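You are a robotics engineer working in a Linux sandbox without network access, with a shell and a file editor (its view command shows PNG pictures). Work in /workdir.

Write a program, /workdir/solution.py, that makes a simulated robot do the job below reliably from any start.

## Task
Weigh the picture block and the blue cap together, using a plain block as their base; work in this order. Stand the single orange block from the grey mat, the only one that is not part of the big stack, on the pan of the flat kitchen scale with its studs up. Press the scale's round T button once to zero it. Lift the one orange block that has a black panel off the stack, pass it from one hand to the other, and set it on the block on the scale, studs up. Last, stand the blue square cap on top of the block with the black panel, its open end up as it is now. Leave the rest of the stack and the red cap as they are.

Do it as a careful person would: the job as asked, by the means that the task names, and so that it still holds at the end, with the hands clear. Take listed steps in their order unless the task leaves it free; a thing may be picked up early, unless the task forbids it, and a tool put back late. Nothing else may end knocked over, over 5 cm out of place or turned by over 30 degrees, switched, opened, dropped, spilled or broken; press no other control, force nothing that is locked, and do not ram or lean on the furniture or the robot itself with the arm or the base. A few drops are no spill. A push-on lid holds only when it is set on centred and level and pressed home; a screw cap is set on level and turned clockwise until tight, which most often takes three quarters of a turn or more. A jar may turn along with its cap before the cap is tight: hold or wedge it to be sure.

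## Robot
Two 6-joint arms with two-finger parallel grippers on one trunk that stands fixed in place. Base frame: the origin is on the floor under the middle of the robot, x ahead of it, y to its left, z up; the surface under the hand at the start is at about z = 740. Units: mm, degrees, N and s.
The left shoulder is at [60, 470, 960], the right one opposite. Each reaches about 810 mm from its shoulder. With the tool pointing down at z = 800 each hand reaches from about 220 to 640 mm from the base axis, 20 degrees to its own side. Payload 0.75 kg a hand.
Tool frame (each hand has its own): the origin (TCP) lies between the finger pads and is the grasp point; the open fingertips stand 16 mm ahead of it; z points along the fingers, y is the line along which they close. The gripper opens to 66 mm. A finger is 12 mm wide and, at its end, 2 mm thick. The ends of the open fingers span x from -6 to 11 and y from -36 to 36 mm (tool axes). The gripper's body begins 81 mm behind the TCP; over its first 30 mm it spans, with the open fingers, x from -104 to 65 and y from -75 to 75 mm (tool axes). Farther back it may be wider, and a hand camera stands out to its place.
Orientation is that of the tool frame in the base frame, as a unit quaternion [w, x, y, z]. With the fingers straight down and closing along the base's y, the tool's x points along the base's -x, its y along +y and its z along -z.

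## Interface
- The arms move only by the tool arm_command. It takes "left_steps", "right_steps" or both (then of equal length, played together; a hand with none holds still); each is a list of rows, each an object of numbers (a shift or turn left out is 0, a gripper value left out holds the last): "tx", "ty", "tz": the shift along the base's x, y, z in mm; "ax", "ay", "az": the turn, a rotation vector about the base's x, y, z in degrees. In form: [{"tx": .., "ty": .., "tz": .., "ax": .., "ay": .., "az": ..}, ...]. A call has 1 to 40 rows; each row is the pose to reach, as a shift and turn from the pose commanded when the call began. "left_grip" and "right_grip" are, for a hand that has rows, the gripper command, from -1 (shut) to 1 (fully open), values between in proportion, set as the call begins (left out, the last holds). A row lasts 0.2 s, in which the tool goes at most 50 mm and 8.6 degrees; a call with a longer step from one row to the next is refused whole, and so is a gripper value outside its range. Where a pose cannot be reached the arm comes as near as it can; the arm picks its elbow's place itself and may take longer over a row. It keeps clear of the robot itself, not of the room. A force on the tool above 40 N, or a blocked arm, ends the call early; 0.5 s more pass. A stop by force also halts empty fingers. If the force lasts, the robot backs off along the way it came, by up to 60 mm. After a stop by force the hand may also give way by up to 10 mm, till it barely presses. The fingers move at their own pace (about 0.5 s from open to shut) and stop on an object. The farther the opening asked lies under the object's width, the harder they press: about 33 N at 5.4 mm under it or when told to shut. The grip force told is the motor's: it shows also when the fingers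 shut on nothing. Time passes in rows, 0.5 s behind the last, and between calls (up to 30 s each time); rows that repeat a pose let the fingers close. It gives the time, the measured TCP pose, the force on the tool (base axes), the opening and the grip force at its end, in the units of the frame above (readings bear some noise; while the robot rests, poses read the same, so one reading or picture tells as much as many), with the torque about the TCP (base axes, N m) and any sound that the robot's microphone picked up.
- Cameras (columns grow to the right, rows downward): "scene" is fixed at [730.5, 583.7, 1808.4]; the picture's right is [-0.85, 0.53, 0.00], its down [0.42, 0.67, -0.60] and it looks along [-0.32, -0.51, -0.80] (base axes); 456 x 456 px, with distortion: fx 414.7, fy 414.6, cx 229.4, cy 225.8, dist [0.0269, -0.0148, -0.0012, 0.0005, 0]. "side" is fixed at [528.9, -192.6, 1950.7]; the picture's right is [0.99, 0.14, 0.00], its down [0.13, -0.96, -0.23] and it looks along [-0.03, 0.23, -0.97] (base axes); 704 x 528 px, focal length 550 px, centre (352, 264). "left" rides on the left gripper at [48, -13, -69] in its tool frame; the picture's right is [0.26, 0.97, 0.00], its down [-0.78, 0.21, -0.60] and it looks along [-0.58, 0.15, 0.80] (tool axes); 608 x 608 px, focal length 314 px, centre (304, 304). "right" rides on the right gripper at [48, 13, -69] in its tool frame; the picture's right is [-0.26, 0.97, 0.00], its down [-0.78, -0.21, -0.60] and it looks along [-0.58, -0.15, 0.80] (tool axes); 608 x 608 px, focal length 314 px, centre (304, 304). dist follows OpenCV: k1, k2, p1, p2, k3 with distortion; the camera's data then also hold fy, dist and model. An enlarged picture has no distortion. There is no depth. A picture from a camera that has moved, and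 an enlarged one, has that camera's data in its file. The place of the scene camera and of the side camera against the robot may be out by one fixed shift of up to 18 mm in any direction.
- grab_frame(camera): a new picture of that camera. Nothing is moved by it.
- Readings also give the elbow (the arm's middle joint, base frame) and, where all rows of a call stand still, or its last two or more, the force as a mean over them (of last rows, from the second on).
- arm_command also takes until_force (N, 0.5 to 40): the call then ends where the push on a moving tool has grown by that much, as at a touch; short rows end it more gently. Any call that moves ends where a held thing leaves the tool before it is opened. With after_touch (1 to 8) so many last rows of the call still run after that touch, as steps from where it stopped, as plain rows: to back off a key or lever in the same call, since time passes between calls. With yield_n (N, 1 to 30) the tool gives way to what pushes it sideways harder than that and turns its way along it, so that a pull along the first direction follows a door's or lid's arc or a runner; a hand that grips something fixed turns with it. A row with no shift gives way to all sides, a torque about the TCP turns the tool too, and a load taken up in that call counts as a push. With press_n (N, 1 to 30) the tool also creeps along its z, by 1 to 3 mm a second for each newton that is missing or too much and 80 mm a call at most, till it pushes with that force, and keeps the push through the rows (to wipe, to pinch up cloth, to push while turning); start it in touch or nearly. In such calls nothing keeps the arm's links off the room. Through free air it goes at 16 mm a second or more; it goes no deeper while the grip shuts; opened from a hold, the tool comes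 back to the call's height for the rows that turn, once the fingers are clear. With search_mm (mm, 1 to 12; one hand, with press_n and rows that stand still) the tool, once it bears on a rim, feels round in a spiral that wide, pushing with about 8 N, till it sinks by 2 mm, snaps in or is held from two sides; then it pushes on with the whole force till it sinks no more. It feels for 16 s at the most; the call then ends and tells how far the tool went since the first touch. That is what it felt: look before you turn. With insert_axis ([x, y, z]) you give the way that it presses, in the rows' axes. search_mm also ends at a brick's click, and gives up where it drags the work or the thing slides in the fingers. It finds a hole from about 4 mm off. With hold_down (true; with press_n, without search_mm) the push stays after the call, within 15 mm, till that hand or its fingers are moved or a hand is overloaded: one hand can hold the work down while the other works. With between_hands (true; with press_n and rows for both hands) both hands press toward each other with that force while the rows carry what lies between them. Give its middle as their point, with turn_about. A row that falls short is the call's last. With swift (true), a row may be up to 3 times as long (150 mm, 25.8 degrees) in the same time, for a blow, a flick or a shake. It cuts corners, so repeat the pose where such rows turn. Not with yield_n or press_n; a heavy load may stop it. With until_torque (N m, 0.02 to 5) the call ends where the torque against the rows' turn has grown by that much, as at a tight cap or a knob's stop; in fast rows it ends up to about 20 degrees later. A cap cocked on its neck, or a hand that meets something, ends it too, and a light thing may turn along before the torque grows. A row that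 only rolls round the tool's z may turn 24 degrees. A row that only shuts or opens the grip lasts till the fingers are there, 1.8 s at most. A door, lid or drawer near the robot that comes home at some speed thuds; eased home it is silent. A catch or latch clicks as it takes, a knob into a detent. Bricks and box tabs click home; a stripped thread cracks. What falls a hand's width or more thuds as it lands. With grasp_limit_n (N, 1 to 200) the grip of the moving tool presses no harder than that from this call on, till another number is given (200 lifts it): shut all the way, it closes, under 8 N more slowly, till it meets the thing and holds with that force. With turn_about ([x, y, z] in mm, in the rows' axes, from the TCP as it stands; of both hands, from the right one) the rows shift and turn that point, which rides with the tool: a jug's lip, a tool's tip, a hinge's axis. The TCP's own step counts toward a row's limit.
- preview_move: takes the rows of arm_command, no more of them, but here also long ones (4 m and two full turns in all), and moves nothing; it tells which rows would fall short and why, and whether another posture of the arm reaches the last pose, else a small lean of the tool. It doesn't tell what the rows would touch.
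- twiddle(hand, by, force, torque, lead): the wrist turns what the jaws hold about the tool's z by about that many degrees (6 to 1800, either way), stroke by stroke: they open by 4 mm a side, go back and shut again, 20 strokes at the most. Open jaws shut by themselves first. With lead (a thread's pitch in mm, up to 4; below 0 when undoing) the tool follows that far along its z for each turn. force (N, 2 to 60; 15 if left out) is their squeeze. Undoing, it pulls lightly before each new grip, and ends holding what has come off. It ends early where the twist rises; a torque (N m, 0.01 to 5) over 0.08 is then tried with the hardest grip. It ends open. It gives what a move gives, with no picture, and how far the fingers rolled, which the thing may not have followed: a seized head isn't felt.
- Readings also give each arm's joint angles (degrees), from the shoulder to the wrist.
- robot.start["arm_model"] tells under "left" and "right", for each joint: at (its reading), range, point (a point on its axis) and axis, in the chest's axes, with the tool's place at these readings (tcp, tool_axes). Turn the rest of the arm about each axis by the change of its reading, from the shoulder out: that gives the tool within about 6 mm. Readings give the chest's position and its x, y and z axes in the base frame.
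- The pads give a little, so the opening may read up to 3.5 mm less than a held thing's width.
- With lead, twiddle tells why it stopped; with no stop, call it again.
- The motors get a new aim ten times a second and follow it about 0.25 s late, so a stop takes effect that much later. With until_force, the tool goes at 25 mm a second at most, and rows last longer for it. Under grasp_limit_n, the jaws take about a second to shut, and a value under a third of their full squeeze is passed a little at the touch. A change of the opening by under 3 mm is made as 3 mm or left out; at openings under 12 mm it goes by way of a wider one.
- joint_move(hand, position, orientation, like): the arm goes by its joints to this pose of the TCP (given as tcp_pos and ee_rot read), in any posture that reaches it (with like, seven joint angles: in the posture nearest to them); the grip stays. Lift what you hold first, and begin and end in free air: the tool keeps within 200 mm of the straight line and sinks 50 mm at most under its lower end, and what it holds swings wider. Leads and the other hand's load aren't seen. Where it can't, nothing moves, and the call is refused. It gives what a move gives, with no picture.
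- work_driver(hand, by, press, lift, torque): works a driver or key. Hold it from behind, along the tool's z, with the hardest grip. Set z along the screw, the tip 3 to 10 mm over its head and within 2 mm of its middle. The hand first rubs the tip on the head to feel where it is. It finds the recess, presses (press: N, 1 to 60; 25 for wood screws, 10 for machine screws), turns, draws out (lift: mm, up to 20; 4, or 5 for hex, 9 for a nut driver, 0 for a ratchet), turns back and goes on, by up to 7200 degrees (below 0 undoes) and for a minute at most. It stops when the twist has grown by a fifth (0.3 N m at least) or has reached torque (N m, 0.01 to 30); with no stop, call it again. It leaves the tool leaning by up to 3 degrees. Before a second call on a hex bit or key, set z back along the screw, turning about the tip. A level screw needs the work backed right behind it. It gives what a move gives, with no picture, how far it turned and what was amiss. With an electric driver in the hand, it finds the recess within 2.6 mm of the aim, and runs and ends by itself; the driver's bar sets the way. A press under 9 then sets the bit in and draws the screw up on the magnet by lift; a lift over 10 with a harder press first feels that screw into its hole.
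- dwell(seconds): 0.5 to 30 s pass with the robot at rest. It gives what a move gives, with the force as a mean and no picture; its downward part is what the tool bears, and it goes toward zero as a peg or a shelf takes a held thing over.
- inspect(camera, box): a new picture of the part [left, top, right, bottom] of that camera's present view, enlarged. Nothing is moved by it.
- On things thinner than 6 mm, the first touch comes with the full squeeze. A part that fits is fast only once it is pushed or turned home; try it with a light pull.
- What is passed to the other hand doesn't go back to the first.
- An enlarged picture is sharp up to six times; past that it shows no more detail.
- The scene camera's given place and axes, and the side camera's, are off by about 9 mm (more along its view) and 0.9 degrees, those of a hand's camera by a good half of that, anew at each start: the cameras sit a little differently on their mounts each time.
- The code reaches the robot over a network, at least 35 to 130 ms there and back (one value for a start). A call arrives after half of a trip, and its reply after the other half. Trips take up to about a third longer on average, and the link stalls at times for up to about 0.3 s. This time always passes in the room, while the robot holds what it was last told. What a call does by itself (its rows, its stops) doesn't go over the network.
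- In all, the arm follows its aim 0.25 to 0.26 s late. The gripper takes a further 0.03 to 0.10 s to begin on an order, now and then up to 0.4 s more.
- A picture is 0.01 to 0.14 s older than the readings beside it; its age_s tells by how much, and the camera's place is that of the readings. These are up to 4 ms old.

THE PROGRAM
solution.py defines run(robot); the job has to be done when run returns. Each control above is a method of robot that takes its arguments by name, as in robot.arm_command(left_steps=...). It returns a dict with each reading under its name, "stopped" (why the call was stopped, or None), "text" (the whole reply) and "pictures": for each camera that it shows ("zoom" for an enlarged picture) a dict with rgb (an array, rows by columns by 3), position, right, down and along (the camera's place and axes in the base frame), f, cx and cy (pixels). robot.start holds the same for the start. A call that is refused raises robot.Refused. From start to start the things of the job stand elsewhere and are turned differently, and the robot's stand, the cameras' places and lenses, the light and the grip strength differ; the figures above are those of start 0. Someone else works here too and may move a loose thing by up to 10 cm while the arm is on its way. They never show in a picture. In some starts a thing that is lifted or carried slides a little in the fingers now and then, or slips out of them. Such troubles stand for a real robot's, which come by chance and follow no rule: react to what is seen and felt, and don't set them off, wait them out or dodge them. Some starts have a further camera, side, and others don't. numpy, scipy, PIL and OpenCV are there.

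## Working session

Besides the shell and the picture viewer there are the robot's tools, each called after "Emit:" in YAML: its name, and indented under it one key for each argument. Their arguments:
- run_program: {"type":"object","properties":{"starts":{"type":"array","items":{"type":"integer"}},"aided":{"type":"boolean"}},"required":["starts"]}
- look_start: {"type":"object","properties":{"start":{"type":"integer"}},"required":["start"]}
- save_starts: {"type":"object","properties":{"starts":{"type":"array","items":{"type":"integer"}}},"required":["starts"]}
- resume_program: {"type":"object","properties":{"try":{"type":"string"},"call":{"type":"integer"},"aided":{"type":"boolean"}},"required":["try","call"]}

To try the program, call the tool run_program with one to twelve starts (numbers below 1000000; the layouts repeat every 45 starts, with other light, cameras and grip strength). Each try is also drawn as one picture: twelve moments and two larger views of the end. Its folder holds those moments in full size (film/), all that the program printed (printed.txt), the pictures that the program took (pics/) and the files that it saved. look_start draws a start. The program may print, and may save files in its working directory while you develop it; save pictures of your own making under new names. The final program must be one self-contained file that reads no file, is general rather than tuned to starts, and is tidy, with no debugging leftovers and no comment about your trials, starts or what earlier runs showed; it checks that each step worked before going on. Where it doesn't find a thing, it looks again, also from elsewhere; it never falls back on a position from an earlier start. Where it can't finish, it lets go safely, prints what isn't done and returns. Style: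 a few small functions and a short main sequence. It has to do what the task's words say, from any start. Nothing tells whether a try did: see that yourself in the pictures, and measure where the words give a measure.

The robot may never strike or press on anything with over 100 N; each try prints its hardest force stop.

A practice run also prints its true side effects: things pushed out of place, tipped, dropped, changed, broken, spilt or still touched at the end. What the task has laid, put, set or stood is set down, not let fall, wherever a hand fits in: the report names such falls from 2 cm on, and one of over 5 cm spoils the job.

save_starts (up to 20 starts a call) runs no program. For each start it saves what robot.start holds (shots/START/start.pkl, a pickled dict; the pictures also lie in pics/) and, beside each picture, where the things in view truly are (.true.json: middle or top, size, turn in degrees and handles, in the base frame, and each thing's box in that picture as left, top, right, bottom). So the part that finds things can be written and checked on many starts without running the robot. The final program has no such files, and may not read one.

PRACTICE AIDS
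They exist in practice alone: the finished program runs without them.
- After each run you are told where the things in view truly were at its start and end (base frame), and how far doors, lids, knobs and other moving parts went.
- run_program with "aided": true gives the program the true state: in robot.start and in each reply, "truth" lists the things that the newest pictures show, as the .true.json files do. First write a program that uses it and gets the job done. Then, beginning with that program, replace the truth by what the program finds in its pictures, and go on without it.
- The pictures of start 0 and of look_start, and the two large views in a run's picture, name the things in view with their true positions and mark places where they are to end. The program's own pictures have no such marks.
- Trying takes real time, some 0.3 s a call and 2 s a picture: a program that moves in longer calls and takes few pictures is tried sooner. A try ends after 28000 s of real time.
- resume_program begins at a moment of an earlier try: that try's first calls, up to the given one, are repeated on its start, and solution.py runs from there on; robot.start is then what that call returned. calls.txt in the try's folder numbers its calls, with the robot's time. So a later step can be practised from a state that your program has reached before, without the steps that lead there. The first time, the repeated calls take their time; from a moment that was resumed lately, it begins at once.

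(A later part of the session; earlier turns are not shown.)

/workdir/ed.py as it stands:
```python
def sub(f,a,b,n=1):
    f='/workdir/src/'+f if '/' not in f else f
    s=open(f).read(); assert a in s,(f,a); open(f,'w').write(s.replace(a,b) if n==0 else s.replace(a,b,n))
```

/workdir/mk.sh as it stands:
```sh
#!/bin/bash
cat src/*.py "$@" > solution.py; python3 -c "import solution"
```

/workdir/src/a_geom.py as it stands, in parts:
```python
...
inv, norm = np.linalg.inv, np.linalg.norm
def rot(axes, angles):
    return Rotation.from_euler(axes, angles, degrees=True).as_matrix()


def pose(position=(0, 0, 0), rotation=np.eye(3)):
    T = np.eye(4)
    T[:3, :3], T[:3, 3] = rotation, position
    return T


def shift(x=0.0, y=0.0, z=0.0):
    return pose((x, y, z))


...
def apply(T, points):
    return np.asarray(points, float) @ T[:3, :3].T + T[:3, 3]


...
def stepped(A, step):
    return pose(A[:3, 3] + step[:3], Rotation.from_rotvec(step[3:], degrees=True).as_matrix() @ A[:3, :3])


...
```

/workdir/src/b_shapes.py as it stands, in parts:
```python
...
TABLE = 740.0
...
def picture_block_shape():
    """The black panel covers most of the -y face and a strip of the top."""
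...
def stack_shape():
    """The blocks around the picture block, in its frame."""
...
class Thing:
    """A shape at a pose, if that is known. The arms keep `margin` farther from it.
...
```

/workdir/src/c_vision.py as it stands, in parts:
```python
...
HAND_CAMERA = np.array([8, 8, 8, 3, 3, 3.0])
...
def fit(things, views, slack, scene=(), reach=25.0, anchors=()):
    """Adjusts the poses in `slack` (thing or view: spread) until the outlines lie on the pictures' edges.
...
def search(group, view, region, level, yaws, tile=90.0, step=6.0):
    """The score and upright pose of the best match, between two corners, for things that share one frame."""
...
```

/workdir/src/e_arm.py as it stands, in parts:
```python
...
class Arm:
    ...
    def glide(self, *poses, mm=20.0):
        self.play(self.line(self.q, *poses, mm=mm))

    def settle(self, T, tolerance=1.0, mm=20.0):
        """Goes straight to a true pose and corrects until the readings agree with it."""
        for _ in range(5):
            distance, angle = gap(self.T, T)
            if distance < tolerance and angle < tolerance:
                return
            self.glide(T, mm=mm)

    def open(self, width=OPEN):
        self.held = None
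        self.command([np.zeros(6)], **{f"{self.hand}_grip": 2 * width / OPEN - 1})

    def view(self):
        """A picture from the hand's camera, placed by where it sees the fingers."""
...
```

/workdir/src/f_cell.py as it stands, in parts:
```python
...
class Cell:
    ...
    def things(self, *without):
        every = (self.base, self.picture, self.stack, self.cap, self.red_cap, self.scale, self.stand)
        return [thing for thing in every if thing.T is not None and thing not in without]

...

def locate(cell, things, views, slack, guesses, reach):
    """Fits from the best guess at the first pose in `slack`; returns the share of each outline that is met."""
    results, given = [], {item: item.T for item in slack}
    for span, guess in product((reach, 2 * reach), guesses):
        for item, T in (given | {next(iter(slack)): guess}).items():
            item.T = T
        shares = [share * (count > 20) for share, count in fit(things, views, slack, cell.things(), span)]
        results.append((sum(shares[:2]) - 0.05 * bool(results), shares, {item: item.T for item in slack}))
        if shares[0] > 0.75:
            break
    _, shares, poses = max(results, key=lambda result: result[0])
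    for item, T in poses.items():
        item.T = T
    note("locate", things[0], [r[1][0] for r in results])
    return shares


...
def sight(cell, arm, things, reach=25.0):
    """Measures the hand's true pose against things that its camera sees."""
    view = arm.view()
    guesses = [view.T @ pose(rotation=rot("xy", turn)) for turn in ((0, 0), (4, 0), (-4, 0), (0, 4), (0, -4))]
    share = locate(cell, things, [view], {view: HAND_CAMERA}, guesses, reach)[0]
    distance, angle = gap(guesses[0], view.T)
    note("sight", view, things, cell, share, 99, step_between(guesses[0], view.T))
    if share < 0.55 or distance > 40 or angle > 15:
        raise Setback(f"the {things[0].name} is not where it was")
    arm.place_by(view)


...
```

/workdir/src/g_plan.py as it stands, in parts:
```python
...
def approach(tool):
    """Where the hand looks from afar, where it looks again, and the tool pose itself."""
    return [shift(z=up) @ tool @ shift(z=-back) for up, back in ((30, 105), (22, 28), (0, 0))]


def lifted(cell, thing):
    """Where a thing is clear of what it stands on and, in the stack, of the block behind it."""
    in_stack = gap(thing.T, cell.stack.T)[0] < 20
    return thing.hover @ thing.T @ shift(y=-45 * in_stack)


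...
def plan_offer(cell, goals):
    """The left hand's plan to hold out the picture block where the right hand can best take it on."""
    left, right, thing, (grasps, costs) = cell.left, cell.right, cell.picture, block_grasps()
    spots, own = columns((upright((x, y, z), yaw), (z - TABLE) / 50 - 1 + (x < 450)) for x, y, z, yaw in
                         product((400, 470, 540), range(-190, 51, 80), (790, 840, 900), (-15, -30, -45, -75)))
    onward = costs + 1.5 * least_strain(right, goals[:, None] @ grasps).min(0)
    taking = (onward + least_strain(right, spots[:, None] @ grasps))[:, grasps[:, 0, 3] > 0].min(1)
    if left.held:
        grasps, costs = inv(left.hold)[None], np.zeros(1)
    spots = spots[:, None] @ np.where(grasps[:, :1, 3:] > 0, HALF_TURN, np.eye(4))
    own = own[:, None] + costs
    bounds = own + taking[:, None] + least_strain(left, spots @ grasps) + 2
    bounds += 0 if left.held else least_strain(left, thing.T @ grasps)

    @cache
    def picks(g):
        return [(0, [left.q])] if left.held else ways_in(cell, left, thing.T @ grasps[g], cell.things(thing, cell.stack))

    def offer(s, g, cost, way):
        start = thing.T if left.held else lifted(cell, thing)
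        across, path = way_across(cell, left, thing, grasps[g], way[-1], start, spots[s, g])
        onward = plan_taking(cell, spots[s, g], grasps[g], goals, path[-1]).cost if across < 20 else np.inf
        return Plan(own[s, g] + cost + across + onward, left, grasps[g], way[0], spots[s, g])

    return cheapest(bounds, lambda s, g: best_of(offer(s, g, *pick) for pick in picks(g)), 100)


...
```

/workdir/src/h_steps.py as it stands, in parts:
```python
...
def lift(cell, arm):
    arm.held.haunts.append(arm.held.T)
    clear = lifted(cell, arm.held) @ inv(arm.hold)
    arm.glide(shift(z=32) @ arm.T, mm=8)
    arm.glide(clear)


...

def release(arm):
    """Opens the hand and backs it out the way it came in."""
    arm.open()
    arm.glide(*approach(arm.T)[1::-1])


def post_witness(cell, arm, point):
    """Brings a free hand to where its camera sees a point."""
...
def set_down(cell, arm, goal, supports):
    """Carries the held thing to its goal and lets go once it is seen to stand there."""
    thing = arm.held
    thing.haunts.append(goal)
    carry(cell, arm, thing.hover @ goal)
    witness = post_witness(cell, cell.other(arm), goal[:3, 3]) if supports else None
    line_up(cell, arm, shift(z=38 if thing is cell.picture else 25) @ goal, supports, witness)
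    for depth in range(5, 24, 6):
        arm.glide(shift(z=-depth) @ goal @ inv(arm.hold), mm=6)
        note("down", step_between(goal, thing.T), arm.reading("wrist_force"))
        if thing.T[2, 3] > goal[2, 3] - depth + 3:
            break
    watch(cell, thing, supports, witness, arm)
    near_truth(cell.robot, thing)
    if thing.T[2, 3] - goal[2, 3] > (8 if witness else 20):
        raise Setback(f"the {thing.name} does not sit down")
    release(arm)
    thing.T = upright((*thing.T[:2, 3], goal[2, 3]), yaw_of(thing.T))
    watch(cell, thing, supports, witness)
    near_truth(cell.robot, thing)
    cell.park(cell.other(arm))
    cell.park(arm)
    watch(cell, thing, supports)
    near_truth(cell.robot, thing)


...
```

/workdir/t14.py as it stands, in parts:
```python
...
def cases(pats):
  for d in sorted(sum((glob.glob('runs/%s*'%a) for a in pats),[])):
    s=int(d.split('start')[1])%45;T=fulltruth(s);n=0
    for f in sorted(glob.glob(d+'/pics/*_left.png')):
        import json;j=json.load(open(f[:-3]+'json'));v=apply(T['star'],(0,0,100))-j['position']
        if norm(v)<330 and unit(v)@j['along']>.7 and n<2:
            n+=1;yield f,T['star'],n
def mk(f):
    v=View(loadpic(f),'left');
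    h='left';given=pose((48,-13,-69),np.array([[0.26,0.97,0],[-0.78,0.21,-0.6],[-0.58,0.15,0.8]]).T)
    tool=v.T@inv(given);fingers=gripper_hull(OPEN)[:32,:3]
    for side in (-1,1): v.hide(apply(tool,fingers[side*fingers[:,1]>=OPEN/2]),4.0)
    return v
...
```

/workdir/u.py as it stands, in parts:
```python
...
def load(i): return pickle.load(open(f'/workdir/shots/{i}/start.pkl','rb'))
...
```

```bash
cd /workdir && cat > t15.py <<'E'
from t14 import *
rng=np.random.default_rng(0);rows=[]
for f,T,n in list(cases(sys.argv[2:]))[int(sys.argv[1])%2*2::4]+list(cases(sys.argv[2:]))[int(sys.argv[1])%2*2+1::4]:
    v=mk(f);P=Thing('p',picture_block_shape(),T);S=Thing('s',stack_shape(),T);T0=v.T
    res=[]
    for dz in (0,-12,12):
        v.T=T0@shift(z=dz);r=fit([P,S],[v],{v:HAND_CAMERA},[P,S],30);res.append((r[0][0],v.T))
    B=max(res,key=lambda r:r[0])[1];pt=apply(T,(-45,0,112))
    for k in range(8):
        sc=1 if n==1 else .5
        G=stepped(B,rng.normal(size=6)*np.array([11,11,11,2.5,2.5,2.5])*sc);o=[]
        gs=[G@pose(rotation=rot('xy',t)) for t in ((0,0),(4,0),(-4,0),(0,4),(0,-4))]+[G@shift(z=z) for z in (-15,15)]
        for g in gs:
            v.T=g;r=fit([P,S],[v],{v:HAND_CAMERA},[P,S],30 if n==1 else 12);o.append((r[0][0],r[1][0],norm(apply(v.T@inv(B),pt)-pt),v.T))
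        F=o[0][3]
        for g in [F]+[F@shift(z=z) for z in (-15,15)]:
            v.T=g;r=fit([P,S],[v],{v:HAND_CAMERA},[P,S],30 if n==1 else 12);o.append((r[0][0],r[1][0],norm(apply(v.T@inv(B),pt)-pt),v.T))
        rows.append((f,n,np.array([x[:3] for x in o])))
pickle.dump(rows,open('mc%s.pkl'%sys.argv[1],'wb'))
E
time (python3 t15.py 0 042 040 026 & python3 t15.py 1 042 040 026; wait)
cat > t16.py <<'E'
import pickle,numpy as np
R=pickle.load(open('mc0.pkl','rb'))+pickle.load(open('mc1.pkl','rb'))
for n in (1,2):
  A=np.array([r[2] for r in R if r[1]==n]);print(n,len(A))
  def old(a):
    for k in range(5):
        if a[k,0]>.75: break
    b=a[:k+1];return b[np.argmax(b[:,0]+b[:,1]-.05*(np.arange(len(b))>0)),2]
  def best(idx,w=1,bonus=.05):
    return lambda a:a[idx][np.argmax(a[idx,0]+w*a[idx,1]-bonus*(np.arange(len(idx))>0)),2]
  for name,fn in (('old',old),('5',best([0,1,2,3,4])),('7',best(list(range(7)))),('7b0',best(list(range(7)),1,0)),('7w',best(list(range(7)),.3,0.01)),('depth',best([0,5,6])),('refit',best([0,7])),('redepth',best([0,7,8,9])),('all',best(list(range(10)),1,0))):
    e=np.array([fn(a) for a in A]);print('  ',name,[(e>t).sum() for t in (3,5,8,15)])
E
python3 t16.py
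```

```text
1 160
   old [np.int64(11), np.int64(3), np.int64(2), np.int64(1)]
   5 [np.int64(11), np.int64(1), np.int64(1), np.int64(1)]
   7 [np.int64(11), np.int64(1), np.int64(0), np.int64(0)]
   7b0 [np.int64(11), np.int64(1), np.int64(0), np.int64(0)]
   7w [np.int64(9), np.int64(0), np.int64(0), np.int64(0)]
   depth [np.int64(13), np.int64(4), np.int64(3), np.int64(3)]
   refit [np.int64(10), np.int64(4), np.int64(4), np.int64(4)]
   redepth [np.int64(10), np.int64(3), np.int64(3), np.int64(3)]
   all [np.int64(5), np.int64(0), np.int64(0), np.int64(0)]
2 160
   old [np.int64(0), np.int64(0), np.int64(0), np.int64(0)]
   5 [np.int64(1), np.int64(0), np.int64(0), np.int64(0)]
   7 [np.int64(2), np.int64(1), np.int64(1), np.int64(1)]
   7b0 [np.int64(2), np.int64(1), np.int64(1), np.int64(1)]
   7w [np.int64(1), np.int64(0), np.int64(0), np.int64(0)]
   depth [np.int64(4), np.int64(4), np.int64(4), np.int64(3)]
   refit [np.int64(0), np.int64(0), np.int64(0), np.int64(0)]
   redepth [np.int64(0), np.int64(0), np.int64(0), np.int64(0)]
   all [np.int64(6), np.int64(5), np.int64(5), np.int64(5)]
real	3m17.273s
user	6m6.472s
sys	0m16.990s
```

```bash
cd /workdir && python3 - <<'E'
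from ed import sub
sub('f_cell.py','''def locate(cell, things, views, slack, guesses, reach):
    """Fits from the best guess at the first pose in `slack`; returns the share of each outline that is met."""
    results, given = [], {item: item.T for item in slack}
    for span, guess in product((reach, 2 * reach), guesses):
        for item, T in (given | {next(iter(slack)): guess}).items():
            item.T = T
        shares = [share * (count > 20) for share, count in fit(things, views, slack, cell.things(), span)]
        results.append((sum(shares[:2]) - 0.05 * bool(results), shares, {item: item.T for item in slack}))
        if shares[0] > 0.75:
            break
    _, shares, poses = max(results, key=lambda result: result[0])
''','''def locate(cell, things, views, slack, guesses, reach, enough=0.75):
    """Fits from the best guess at the first pose in `slack`; returns the share of each outline that is met."""
    results, given = [], {item: item.T for item in slack}
    for span, guess in product((reach, 2 * reach), guesses):
        for item, T in (given | {next(iter(slack)): guess}).items():
            item.T = T
        shares = [share * (count > 20) for share, count in fit(things, views, slack, cell.things(), span)]
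        score = shares[0] + 0.3 * sum(shares[1:2]) - 0.03 * bool(results)
        results.append((score, shares, {item: item.T for item in slack}))
        _, shares, poses = max(results, key=lambda result: result[0])
        if shares[0] > (enough if len(results) < len(guesses) else 0.75):
            break
''')
sub('f_cell.py','''    share = locate(cell, things, [view], {view: HAND_CAMERA}, guesses, reach)[0]
''','''    guesses += [view.T @ shift(z=depth) for depth in (-15, 15)]
    share = locate(cell, things, [view], {view: HAND_CAMERA}, guesses, reach, 0.97)[0]
''')
sub('h_steps.py','''    arm.held.haunts.append(arm.held.T)
    clear = lifted(cell, arm.held) @ inv(arm.hold)
    arm.glide(shift(z=32) @ arm.T, mm=8)
    arm.glide(clear)
''','''    """Lifts the held thing straight up until the readings show it free, and only then away from its neighbours."""
    arm.held.haunts.append(arm.held.T)
    clear = lifted(cell, arm.held) @ inv(arm.hold)
    arm.settle(shift(z=0.75 * arm.held.hover[2, 3]) @ arm.T, 8, mm=8)
    arm.glide(clear)
''')
sub('h_steps.py','''    arm.open()
    arm.glide(*approach(arm.T)[1::-1])
''','''    arm.open()
    retreat(arm, arm.T)
''')
sub('h_steps.py','''def release(arm):
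    """Opens the hand and backs it out the way it came in."""
    arm.open()
    retreat(arm, arm.T)
''','''def release(arm):
    """Opens the hand and backs it out the way it came in."""
    arm.open()
    afar, near, _ = approach(arm.T)
    arm.settle(near, 15)
    arm.glide(afar)
''')
E
grep -n "def lift" -A8 src/h_steps.py; grep -nE "STEP|SETBACK|plan|carry|travel|lost|gripped|down|truth|watch" runs/042_start25/log.txt | sed -n '/passing/,/blue cap/p' | cut -c1-230
```

```text
33:def lift(cell, arm):
34-    """Lifts the held thing straight up until the readings show it free, and only then away from its neighbours."""
35-    arm.held.haunts.append(arm.held.T)
36-    clear = lifted(cell, arm.held) @ inv(arm.hold)
37-    arm.settle(shift(z=0.75 * arm.held.hover[2, 3]) @ arm.T, 8, mm=8)
38-    arm.glide(clear)
39-
40-
41-def carry(cell, arm, end):
105:173.3 STEP passing the picture block on to the plain block
106:173.3 plan picture block 15.35 left [-10.2   5.8  90.2  13.2  29.8 164.1] [ 470. -110.  790.] False
107:173.3 travel left (35 35 35 35) 35
112:199.7 gripped 51.60 29.50 [ 0.3  1.2 -0.1 -0.  -0.   0.3] [ 1.2  0.7  0.2  0.2 -0.2  0.4]
113:202.8 carry 3.22 [-16.4  25.2  65.   21.4  38.3 158.7] [-47.7  37.9  79.2 118.9 -23.6  79.5] 1.11 z [234 208  89 116 115  83]
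115:215.8 watch #47 picture block (0.98) [-16.5  36.2  -9.2  13.3   2.7  -0.1] 14.78
116:215.8 truth picture block (453.00 -88.00 828.00) -165.00 tilt 15 | est [457.1 -83.5 828.9] -74.81 14.78
118:221.0 watch #49 picture block (0.99) [ 6.2  3.2  4.7  1.6 -0.5  0.7] 1.63
119:221.0 truth picture block (472.00 -113.00 858.00) -164.00 tilt 2 | est [ 475.6 -108.8  859.8] -74.26 1.63
121:223.8 watch #51 picture block (0.86) [0.5 1.9 0.8 1.2 0.4 0.4] 1.09
122:223.8 truth picture block (467.00 -115.00 854.00) -165.00 tilt 1 | est [ 470.9 -109.7  855.1] -74.79 1.09
123:223.8 plan picture block 9.24 right [ 2.8 37.9 77.3 67.7 92.6 62.2] [421.2 245.3 861.4] False
124:223.8 travel right (35 35 35 35) 35
129:239.1 gripped 51.00 28.90 [-0.6 -0.2 -0.3 -0.3  0.1 -0. ] [-0.3 -0.  -0.4 -0.3  0.  -0.1]
130:242.1 travel left (15.96 15.96 15.96 15.96) 15.96
131:247.4 carry 2.91 [13.1 40.7 86.2 75.8 77.8 52.8] [ 56.3  46.7  44.8  47.6  27.4 126.3] 27.39 z [ 48 135 191 191 191 191]
133:259.0 travel left (35 35 35 35) 35
135:262.2 watch #56 picture block (0.90 0.89 0.92) [  5.8  -9.1 -10.9  -3.6  -1.8  -1.8] 6.00
136:262.2 truth picture block (427.00 237.00 968.00) 169.00 tilt 6 | est [430.8 241.6 970.7] -101.17 6.00
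138:266.4 watch #59 picture block (0.81 0.78 0.93) [-3.5  0.6  1.7 -0.7  0.2  0.5] 0.55
139:266.4 truth picture block (414.00 242.00 963.00) 172.00 tilt 1 | est [418.5 246.9 965.7] -98.55 0.55
141:268.8 watch #62 picture block (0.83 0.77 0.93) [-1.4  0.2  0.8 -0.2  0.1  0.2] 0.32
142:268.8 truth picture block (415.00 240.00 960.00) 172.00 tilt 1 | est [419.1 245.4 963.2] -98.45 0.32
143:271.8 down [-0.9 -0.6  9.4  0.9 -0.3  0. ] (2.10 2.50 2.60)
145:271.8 watch #65 picture block (0.89 0.74 0.92) [-0.9  1.7  1.8  0.4 -0.3  0.4] 1.46
146:271.8 truth picture block (415.00 239.00 931.00) 172.00 tilt 2 | est [418.8 244.9 936. ] -98.40 1.46
147:271.8 SETBACK the picture block does not sit down ((block (417.00 240.00 821.00) 172.00 0) (star block (415.00 239.00 931.00) 172.00 2) (cap marker (257.00 87.00 787.00) -178.00 0) (cap marker (390.00 487.00 787.00) -90.00 0) 
148:273.6 travel left (35 35 35 35) 35
157:277.9 STEP passing the picture block on to the plain block
158:277.9 carry 1.97 [55.  48.  53.1 77.8 24.1 97. ] [ 55.1  46.3  47.3  61.4  26.4 115.1] 24.10 z [145 145 168 191 191 191]
160:281.4 travel left (35 35 35 35) 35
162:284.5 watch #68 picture block (0.90 0.92 0.94) [ 2.5 -5.5 -0.9 -1.5  0.6 -0.7] 1.31
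163:284.5 truth picture block (421.00 240.00 993.00) 171.00 tilt 0 | est [424.9 243.7 996.8] -99.46 1.31
165:289.6 watch #71 picture block (0.83 0.83 0.94) [-2.  -0.2  4.3 -1.6 -0.1  0.3] 1.41
166:289.6 truth picture block (416.00 243.00 965.00) 172.00 tilt 1 | est [420.1 247.1 971.2] -98.76 1.41
168:294.4 watch #74 picture block (0.85 0.77 0.93) [-1.1  2.5 -1.4  1.3 -0.2  0.4] 1.11
169:294.4 truth picture block (414.00 241.00 956.00) 172.00 tilt 3 | est [418.6 246.4 959.3] -98.23 1.11
171:299.6 watch #77 picture block (0.77 0.88 0.94) [ 1.2 -1.3 -0.8 -0.8 -0.4 -0.1] 1.03
172:299.6 truth picture block (417.00 240.00 955.00) 171.00 tilt 1 | est [421.9 245.  959. ] -99.21 1.03
173:304.2 down [-1.8 -0.9  5.2  0.6 -0.4  0.3] (2.20 3.70 3.50)
175:304.2 watch #80 picture block (0.90 0.75 0.92) [-1.7  2.2  2.4  1.2  0.3  0.1] 1.74
176:304.2 truth picture block (413.00 239.00 929.00) 172.00 tilt 3 | est [417.6 244.6 932.4] -98.39 1.74
178:307.9 watch #83 picture block (0.88 0.77 0.89) [ 1.1 -3.7  0.2 -0.  -0.  -0.6] 0.03
179:307.9 truth picture block (415.00 237.00 923.00) 171.00 tilt 0 | est [418.8 242.9 925.1] -99.02 0.03
180:307.9 travel left (35 35 35 35) 35
181:311.8 travel right (35 35 35 35) 35
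183:315.5 watch #85 picture block (0.93 0.76 0.95) [ 0.1  0.3 -0.3 -0.  -0.   0. ] 0.05
184:315.5 truth picture block (415.00 237.00 923.00) 171.00 tilt 0 | est [418.9 243.2 924.7] -98.98 0.05
195:315.5 STEP standing the blue cap on top
```

```bash
cd /workdir && python3 - <<'E'
import glob,re
for d in sorted(glob.glob('runs/04[02]*')+glob.glob('runs/026*')):
    L=open(d+'/log.txt').read().split('\n');o=[]
    for i,l in enumerate(L):
        if ' carry ' in l:
            w=next((x for x in L[i:i+8] if ' watch ' in x),None)
            if w:
                m=re.search(r'#\d+ (\w+).*\[(.*)\]',w);v=[float(x) for x in m[2].split()]
                o.append('%s %.1f %s:%3.0f,%3.0f,%3.0f/%2.0f'%(m[1][:3],float(l.split()[2]),'X' if float(re.search(r'\] ([\d.]+)( z|$)',l)[1])<12 else ' ',*v[:3],sum(x*x for x in v[3:])**.5))
    print(d[5:],' | '.join(o))
E
```

```text
026_start1 pla 3.1 X: -4, -2,  0/ 1 | pic 1.8 X:  3, 14, 16/ 2 | pic 1.8  : -1,  2, -2/ 1 | blu 2.3  : -8, -1, -2/ 3
026_start12 pla 0.9  : 16,-15,  4/ 4
026_start17 pla 0.5  : -8, -3, -4/ 3 | pic 2.5 X:  6, -2, 11/ 2 | pic 0.9  : -3,  2, -5/ 2 | blu 0.8  :  8, -5,  3/ 4
026_start18 pla 0.5  : -9,-10, 14/ 3 | pic 3.0 X: 12,  6,-13/ 1 | pic 1.5  : -8,  2,  1/ 3 | blu 1.0  : -9,  1,  2/ 6
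026_start19 pla 0.8  : -3, -5,  1/ 1 | pic 1.1  :  6,  4,  2/ 2 | pic 2.6 X: -4,  5,-13/ 3 | blu 0.5  : -4, -7, -6/ 2 | blu 1.6  : -0,  3,  1/ 3
026_start3 pla 0.7  : -0, 12,  7/ 3 | pic 2.2 X: -2,  1,-10/ 4 | pic 1.0  : -5,  1, -1/ 1 | blu 0.7  :-15,  8,  5/ 5
040_start12 pla 0.9  : 16,-13,  9/ 4 | pic 2.6 X:  8, -6,  6/ 1 | pic 1.2  : -9, -0,  0/ 1 | blu 2.5  :  5,-10, -3/ 4
040_start21 pla 0.7  : 16, -0, -2/ 1 | pic 1.2  : -7,  3, -4/ 2 | pic 2.5 X: -6,  9, -0/ 1 | blu 0.5  : -2,  4, -2/ 1 | blu 2.2  :  8,  4, -0/ 2
040_start22 pla 1.0  :  3,  4,  2/ 1 | pic 1.3  : -0, -3, -2/ 1 | pic 1.4  :  5,  3, -2/ 2 | blu 3.0  :  5, -2, -1/ 3
040_start23 pla 0.6  : -9,  5,  4/ 4 | pic 3.2 X:  6,  0, -5/ 2 | pic 2.0  : -4,  4,  1/ 2 | blu 1.0  :-12,  7,  4/ 4
040_start26 pla 0.5  :  6, -4, -4/ 1 | pic 2.3 X:-10,  4, -6/ 4 | pic 1.1  :  2,  0,  8/ 1 | blu 1.6  : 10, -6, -4/ 5
040_start27 pla 0.9  :  1, -3, -4/ 1 | pic 2.7 X:  1, -7,  2/ 1 | pic 1.2  : -2,  1, -6/ 1 | blu 2.2  :-11,-13, -5/ 6
042_start0 pla 0.5  :  6, -8,  5/ 1 | pic 4.2 X:  4, 11,-21/ 6 | pic 2.8  : -0,  0, -6/ 1 | blu 2.2  : -5, 22,-11/11
042_start12 pla 0.9  : 16,-12,  9/ 5 | pic 2.8 X:  6,  5, -2/ 5 | pic 1.4  : -5,  2, -2/ 1 | blu 2.3  : -8,-10,-13/ 2
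042_start19 pla 0.8  : -4, -2,  2/ 1 | pic 3.2 X: 12, 18,-12/ 9 | pic 1.7  : -4,  6,  1/ 3 | blu 0.5  :  1,-10,  2/ 2 | blu 2.9  :  2,  7, -8/ 3
042_start24 pla 2.0 X: -4,  1, 10/ 1 | pic 4.4  : -3,  1, -0/ 1 | pic 3.7 X: -4,  6,-12/ 2 | blu 3.0  :  1,  3, -2/ 1
042_start25 pla 1.0  : 17, -8, 11/ 7 | pla 0.6  :  5,  5,  5/ 2 | pic 3.2 X:-16, 36, -9/14 | pic 2.9  :  6, -9,-11/ 4 | pic 2.0  :  2, -6, -1/ 2 | blu 2.1  :  7, -2,  4/ 2
042_start28 pla 1.2  : -8,  1,  3/ 1 | pic 2.4 X:  4, -2, -3/ 8 | pic 2.1  :  1,  1,  8/ 1 | blu 0.5  :  0,  0, -1/ 3 | blu 3.1  : -8, -0, -1/ 2
042_start4 pla 0.5  :  3, -3,  0/ 1 | pic 4.4 X:  7, 23,-12/12 | pic 1.3  : -0,  1,  2/ 1 | blu 2.0  :  4, -1, -9/ 4
042_start5 pla 2.0  : -5, -0, -1/ 0 | pic 3.3 X:  4, -0, 13/ 2 | pic 1.5  : -1,  1, -5/ 0 | blu 15.5  : -0,  6, -3/ 2
```

```bash
cd /workdir && python3 - <<'E'
import glob,re
for d in sorted(glob.glob('runs/02[2345]*')+glob.glob('runs/04[012]*'),key=lambda d:(int(d.split('start')[1])%45,d)):
    try: L=open(d+'/log.txt').read().split('\n')
    except: continue
    for i,l in enumerate(L):
        if 'plan picture block' in l and 'left' in l:
            g=next((x for x in L[i:i+12] if ' gripped ' in x),'');c=next((x for x in L[i:i+14] if ' carry ' in x),'');w=next((x for x in L[i:i+24] if ' watch ' in x),'')
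            if w: print(d[5:],g.split()[2:4],c.split('] [')[1][:75] if c else '',w[w.index('['):])
            break
E
```

```text
023_start0 ['52.10', '33.00'] -36.   20.2  88.1 -75.4  35.3 -95.3] 1.23 [  3.5  12.4 -38.1   3.6   3.4  -0.3] 4.81
024_start0 ['51.50', '32.90'] -31.9  35.9  77.6 -81.9  37.6 -85.3] 0.13 [ -3.2  16.3 -21.5   7.8   2.5  -0.1] 9.09
042_start0 ['51.80', '32.90'] -31.2  38.4  77.5  95.3 -39.4  98.5] 0.96 z [234 235 226 202 164 118] [  3.5  10.6 -20.8   5.7   1.7  -0.1] 8.41
022_start2 ['51.10', '28.30'] -66.6  44.9  76.   99.8  33.8  64.4] 26.98 [-13.9   0.5  -7.6   3.7   1.6   0.5] 3.09
022_start4 ['51.00', '24.80'] -36.6  33.2  98.5  68.6 -37.1 132.3] 1.13 [  3.1   8.4 -24.2   4.9   2.4  -1. ] 5.46
042_start4 ['51.60', '25.00'] -31.3  37.2  80.4 -90.6  39.4 -71.1] 0.85 z [233 264 294 298 275 233] [  7.2  22.9 -11.7  11.2   2.7  -0. ] 13.11
022_start5 ['52.00', '25.80'] -37.5  18.1  91.7  97.1 -37.2 102.2] 0.51 [ 0.5  5.   2.4 -0.3 -0.2  0.1] 0.51
042_start5 ['51.80', '25.90'] -39.8  45.1  65.  -84.8  32.7 -77.3] 0.63 z [236 235 228 212 185 151 110] [ 4.5 -0.4 13.  -1.3 -1.1  0.8] 0.72
022_start6 ['51.50', '26.80'] -37.1  32.  101.7  65.2 -39.1 135.9] 1.21 [-2.5 15.1 -6.5  3.2  2.2  0. ] 3.85
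023_start6 ['51.30', '27.20']  -37.3   31.5  102.  -115.4   37.7  -44.1] 0.12 [ 1.5 14.   0.4  2.4  0.8  0.5] 2.38
023_start7 ['51.30', '33.00']  -38.5   23.8   99.5 -102.7   35.4  -58.1] 0.18 [-4.4  6.9  8.6 -1.4 -1.   0.1] 1.77
023_start8 ['51.70', '29.00'] -31.8  40.   86.3  79.9 -43.4 126.2] 1.44 [11.8 20.9  7.1  3.8 -1.8  1.2] 3.64
023_start9 ['52.00', '23.40']  -33.4   40.9   85.2 -103.9   41.8  -53.1] 1.17 [ 3.5  0.8 19.  -2.  -2.6  0.8] 2.58
024_start9 ['51.30', '24.10'] -33.5  40.9  85.1  75.9 -41.6 126.9] 1.14 [ 4.1 -0.8 21.  -1.3 -2.   1.4] 1.68
024_start10 ['50.20', '33.20'] -31.4  41.7  82.1  84.8 -41.7 113.7] 1.24 [  1.7  12.4 -11.8   4.9   2.4   0.3] 6.36
024_start11 ['52.10', '24.10']  -36.9   25.3   97.1 -100.7   35.3  -60.1] 1.10 [ 1.7  7.1  2.7  4.2  1.5 -0.2] 6.34
040_start12 ['51.40', '33.40'] -32.2  42.7  80.6 -97.9  39.7 -59. ] 0.77 [ 8.  -6.1  5.5 -0.1 -1.   0.4] 1.55
042_start12 ['51.40', '32.30'] -39.4  51.4  63.3 -90.6  32.3 -72.8] 0.17 z [234 209  80  63  52  49] [ 5.5  4.9 -1.5  5.1 -0.4  0.2] 6.10
024_start13 ['51.70', '25.90'] -43.3  29.8  72.5 113.7 -29.8  73.4] 1.02 [  6.9  23.9 -18.2  11.9   2.6  -0.1] 12.13
024_start14 ['51.70', '19.60'] -33.   42.   82.2 -99.1  39.3 -55.2] 1.15 [-6.3  7.9 -1.2  5.5  1.1 -0. ] 6.77
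024_start15 ['51.50', '32.60'] -32.8  41.6  82.9  79.8 -40.5 126.4] 0.84 [ 8.  -4.1 12.2 -1.4 -2.7  1.3] 1.14
024_start16 ['51.70', '32.90'] -61.5  33.2  99.2 115.3  36.6  45.3] 32.71 [-4.4 -0.1 -7.1  1.1  0.5  1.4] 0.78
042_start19 ['51.50', '32.50'] -32.1  40.6  73.7 116.1 -39.3  85.3] 0.25 z [233 208  90 121 117  77] [ 12.   18.  -12.2   8.9   2.    0.2] 10.11
022_start20 ['51.80', '33.40'] -59.9  45.2  61.3  77.4  31.3  88.2] 31.28 [-9.5  1.3 -3.8  1.8  0.6  0.2] 1.49
040_start21 ['51.00', '32.10'] -66.9  43.4  79.1  97.7  36.9  64.5] 36.53 [-7.1  2.8 -3.5  1.4  1.3  0.6] 1.70
040_start22 ['52.00', '32.90'] -65.   42.2  81.1  99.   33.3  62.2] 32.90 [-0.2 -3.  -1.8  0.6  0.1 -0.5] 0.63
040_start23 ['51.60', '30.40'] -36.7  33.5  98.1  69.7 -38.4 133.7] 0.25 [ 5.7  0.2 -4.6  2.4  0.2  0.1] 1.85
022_start24 ['51.20', '32.70']  -59.8   42.7   65.3 -100.9  -28.5  -90.2] 28.49 [-10.5   1.5 -12.4  -0.2   2.7   0.8] 3.43
042_start24 ['51.50', '33.50']  -72.    47.8   60.1 -102.8  -54.1  -99.7] 33.45 z [237 237 237 237 237 127 [-3.   0.6 -0.4  0.5 -0.1  0.9] 1.28
023_start25 ['50.50', '28.60'] -40.8  27.9  95.1 -73.1  26.6  96.2] 26.61 [ -0.7  43.8 -10.4  14.6   1.5   2.1] 13.45
042_start25 ['51.60', '29.50'] -47.7  37.9  79.2 118.9 -23.6  79.5] 1.11 z [234 208  89 116 115  83] [-16.5  36.2  -9.2  13.3   2.7  -0.1] 14.78
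040_start26 ['51.70', '33.50'] -32.9  36.1  77.8  94.6 -37.3 101.7] 1.40 [-9.9  4.5 -6.2  3.8  1.1 -0.2] 5.39
040_start27 ['51.70', '32.90'] -32.7  35.6  79.   90.7 -36.9 111.1] 1.10 [ 1.4 -7.4  2.2 -0.7 -0.7  0.6] 1.27
042_start28 ['53.40', '21.30'] -24.8  33.2  89.9 103.5 -42.3  99.8] 0.76 z [203 174  53  70  71  58] [ 4.5 -2.5 -3.2 -0.3  7.2  3.1] 8.52
```

```bash
cd /workdir && python3 - <<'E'
from ed import sub
sub('h_steps.py','(8 if witness else 20)','(12 if witness else 20)')
sub('g_plan.py','(790, 840, 900)','(805, 850, 900)')
sub('g_plan.py','(z - TABLE) / 50 - 1 +','(z - TABLE) / 50 - 1.3 +')
E
./mk.sh x_dev.py
```

```text
(no output)
```

Emit:
run_program:
  starts: [28,73,29,13,70,59,64,49]
  aided: true

```text
start 28: the program ran to its end; ended at 353 s after 295 calls; force stops 0; side effects: none; picture: runs/043_start28/film.png
truly, at the start (base frame, mm): block middle [652.0, -217.0, 803.0], turned -23.0 degrees; scale pan top [355.0, 150.0, 758.0], turned -90.0 degrees; scale tare button middle [251.0, 95.0, 759.0], slid to -0.0 (shut 0.0, open 2.0); star block middle [744.0, 383.0, 962.0], turned -93.0 degrees; cap marker middle [260.0, -171.0, 787.0], turned 162.0 degrees
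truly, at the end (base frame, mm): block middle [367.0, 151.0, 821.0], turned 20.0 degrees; scale tare button middle [251.0, 95.0, 759.0], slid to -0.0 (shut 0.0, open 2.0); star block middle [367.0, 148.0, 923.0], turned -161.0 degrees; cap marker middle [366.0, 148.0, 1034.0], turned 170.0 degrees
truly, parts that move: scale tare button slides from 0 (shut) to 2 (open) mm: -0 at the start, -0 to 2 on the way, -0 at the end

start 73: the program ran to its end; ended at 328 s after 278 calls; force stops 0; side effects: none; picture: runs/043_start73/film.png
truly, at the start (base frame, mm): block middle [652.0, -217.0, 803.0], turned -23.0 degrees; scale pan top [355.0, 150.0, 758.0], turned -90.0 degrees; scale tare button middle [251.0, 95.0, 759.0], slid to -0.0 (shut 0.0, open 2.0); star block middle [744.0, 383.0, 962.0], turned -93.0 degrees; cap marker middle [260.0, -171.0, 787.0], turned 162.0 degrees
truly, at the end (base frame, mm): block middle [366.0, 151.0, 821.0], turned 20.0 degrees; scale pan top [355.0, 150.0, 758.0], turned -90.0 degrees; scale tare button middle [251.0, 95.0, 759.0], slid to -0.0 (shut 0.0, open 2.0); star block middle [365.0, 151.0, 923.0], turned -159.0 degrees; cap marker middle [363.0, 151.0, 1034.0], turned 169.0 degrees
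truly, parts that move: scale tare button slides from 0 (shut) to 2 (open) mm: -0 at the start, -0 to 2 on the way, -0 at the end

start 29: the program ran to its end; ended at 382 s after 301 calls; force stops 0; side effects: none; picture: runs/043_start29/film.png
truly, at the start (base frame, mm): block middle [560.0, -320.0, 803.0], turned -8.0 degrees; scale pan top [398.0, 108.0, 758.0], turned -90.0 degrees; scale tare button middle [294.0, 53.0, 759.0], slid to -0.0 (shut 0.0, open 2.0); star block middle [744.0, 283.0, 962.0], turned -93.0 degrees; cap marker middle [419.0, -91.0, 787.0], turned 90.0 degrees; cap marker middle [390.0, 328.0, 787.0], turned -90.0 degrees
truly, at the end (base frame, mm): block middle [397.0, 108.0, 821.0], turned 21.0 degrees; scale tare button middle [294.0, 53.0, 759.0], slid to -0.0 (shut 0.0, open 2.0); star block middle [397.0, 108.0, 923.0], turned -159.0 degrees; cap marker middle [397.0, 110.0, 1034.0], turned 82.0 degrees
truly, parts that move: scale tare button slides from 0 (shut) to 2 (open) mm: -0 at the start, -0 to 2 on the way, -0 at the end

start 13: the program ran to its end; ended at 348 s after 303 calls; force stops 0; side effects: marker blue is still touched; picture: runs/043_start13/film.png
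truly, at the start (base frame, mm): block middle [624.0, -221.0, 803.0], turned 109.0 degrees; scale pan top [398.0, 178.0, 758.0], turned -90.0 degrees; scale tare button middle [294.0, 123.0, 759.0], slid to -0.0 (shut 0.0, open 2.0); star block middle [744.0, 233.0, 962.0], turned -93.0 degrees; cap marker middle [388.0, -22.0, 787.0], turned -20.0 degrees
truly, at the end (base frame, mm): block middle [409.0, 179.0, 821.0], turned 180.0 degrees; scale tare button middle [294.0, 123.0, 759.0], slid to -0.0 (shut 0.0, open 2.0); star block middle [410.0, 177.0, 923.0], turned 180.0 degrees; cap marker middle [406.0, 171.0, 1069.0], turned -77.0 degrees; scale middle [380.0, 178.0, 749.0], turned -90.0 degrees; cap marker middle [390.0, 398.0, 787.0], turned -90.0 degrees; block middle [747.0, 336.0, 962.0], turned -93.0 degrees
truly, parts that move: scale tare button slides from 0 (shut) to 2 (open) mm: -0 at the start, -0 to 2 on the way, -0 at the end
Setback: the picture block is not seen where it should be
Setback: the picture block is not seen where it should be
CRASH ck, true_brief(cell.robot))
    ~~~~^^^^^^^^^^^^^^^^^^^^^^^^^^^^^^^^^^^^^^^^^^^^
  File "solution.py", line 1596, in note
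    if 'slipped' not in _seen[-1] and _seen.count(_seen[-1])>=3: raise Enough()
                                                                 ^^^^^^^^^^^^^^
<run_path>.Enough

start 70: the program ran to its end; ended at 352 s after 305 calls; force stops 0; side effects: star blockf2 is still touched; picture: runs/043_start70/film.png
truly, at the start (base frame, mm): block middle [619.0, -177.0, 803.0], turned -137.0 degrees; scale pan top [398.0, 267.0, 758.0], turned -90.0 degrees; scale tare button middle [294.0, 212.0, 759.0], slid to -0.0 (shut 0.0, open 2.0); star block middle [744.0, 383.0, 962.0], turned -93.0 degrees; cap marker middle [257.0, 87.0, 787.0], turned -178.0 degrees
truly, at the end (base frame, mm): block middle [368.0, 296.0, 821.0], turned 171.0 degrees; scale tare button middle [294.0, 212.0, 759.0], slid to -0.0 (shut 0.0, open 2.0); star block middle [417.0, 238.0, 973.0], turned 157.0 degrees; cap marker middle [257.0, 87.0, 787.0], turned -178.0 degrees; scale middle [380.0, 267.0, 749.0], turned -90.0 degrees; cap marker middle [390.0, 487.0, 787.0], turned -90.0 degrees; block middle [743.0, 383.0, 860.0], turned -93.0 degrees
truly, parts that move: scale tare button slides from 0 (shut) to 2 (open) mm: -0 at the start, -0 to 2 on the way, -0 at the end
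Setback: the plain block slipped out of the right hand
Setback: the plain block is not seen where it should be
Setback: not found standing: plain block
Setback: not found standing: plain block
Setback: the right arm fell short by 40 mm and 1 degrees
CRASH ck, true_brief(cell.robot))
    ~~~~^^^^^^^^^^^^^^^^^^^^^^^^^^^^^^^^^^^^^^^^^^^^
  File "solution.py", line 1596, in note
    if 'slipped' not in _seen[-1] and _seen.count(_seen[-1])>=3: raise Enough()
                                                                 ^^^^^^^^^^^^^^
<run_path>.Enough

start 59: the program ran to its end; ended at 310 s after 274 calls; force stops 0; side effects: none; picture: runs/043_start59/film.png
truly, at the start (base frame, mm): block middle [536.0, -259.0, 803.0], turned -85.0 degrees; scale pan top [348.0, -65.0, 758.0], turned -90.0 degrees; scale tare button middle [244.0, -120.0, 759.0], slid to -0.0 (shut 0.0, open 2.0); star block middle [694.0, 233.0, 962.0], turned -93.0 degrees; cap marker middle [242.0, -333.0, 787.0], turned -18.0 degrees
truly, at the end (base frame, mm): block middle [358.0, -63.0, 821.0], turned 10.0 degrees; scale tare button middle [244.0, -120.0, 759.0], slid to -0.0 (shut 0.0, open 2.0); star block middle [359.0, -63.0, 923.0], turned -170.0 degrees; cap marker middle [358.0, -63.0, 1034.0], turned 70.0 degrees
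truly, parts that move: scale tare button slides from 0 (shut) to 2 (open) mm: -0 at the start, -0 to 2 on the way, -0 at the end

start 64: the program ran to its end; ended at 358 s after 310 calls; force stops 0; side effects: none; picture: runs/043_start64/film.png
truly, at the start (base frame, mm): block middle [628.0, -187.0, 803.0], turned -22.0 degrees; scale pan top [357.0, 150.0, 758.0], turned -90.0 degrees; scale tare button middle [253.0, 95.0, 759.0], slid to -0.0 (shut 0.0, open 2.0); star block middle [744.0, 383.0, 962.0], turned -93.0 degrees; cap marker middle [314.0, -216.0, 787.0], turned 175.0 degrees; cap marker middle [349.0, 370.0, 787.0], turned -90.0 degrees
truly, at the end (base frame, mm): block middle [367.0, 151.0, 821.0], turned 30.0 degrees; scale tare button middle [253.0, 95.0, 759.0], slid to -0.0 (shut 0.0, open 2.0); star block middle [366.0, 151.0, 923.0], turned -150.0 degrees; cap marker middle [368.0, 151.0, 1034.0], turned -105.0 degrees
truly, parts that move: scale tare button slides from 0 (shut) to 2 (open) mm: -0 at the start, -0 to 2 on the way, -0 at the end

start 49: the program ran to its end; ended at 294 s after 241 calls; force stops 0; side effects: none; picture: runs/043_start49/film.png
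truly, at the start (base frame, mm): block middle [561.0, -322.0, 803.0], turned -10.0 degrees; scale pan top [348.0, -105.0, 758.0], turned -90.0 degrees; scale tare button middle [244.0, -160.0, 759.0], slid to -0.0 (shut 0.0, open 2.0); star block middle [694.0, 183.0, 962.0], turned -93.0 degrees; cap marker middle [382.0, -435.0, 787.0], turned 63.0 degrees
truly, at the end (base frame, mm): block middle [358.0, -104.0, 821.0], turned 20.0 degrees; scale pan top [348.0, -105.0, 758.0], turned -90.0 degrees; scale tare button middle [244.0, -160.0, 759.0], slid to -0.0 (shut 0.0, open 2.0); star block middle [359.0, -106.0, 923.0], turned -159.0 degrees; cap marker middle [358.0, -105.0, 1034.0], turned 81.0 degrees
truly, parts that move: scale tare button slides from 0 (shut) to 2 (open) mm: -0 at the start, -0 to 2 on the way, -0 at the end
```

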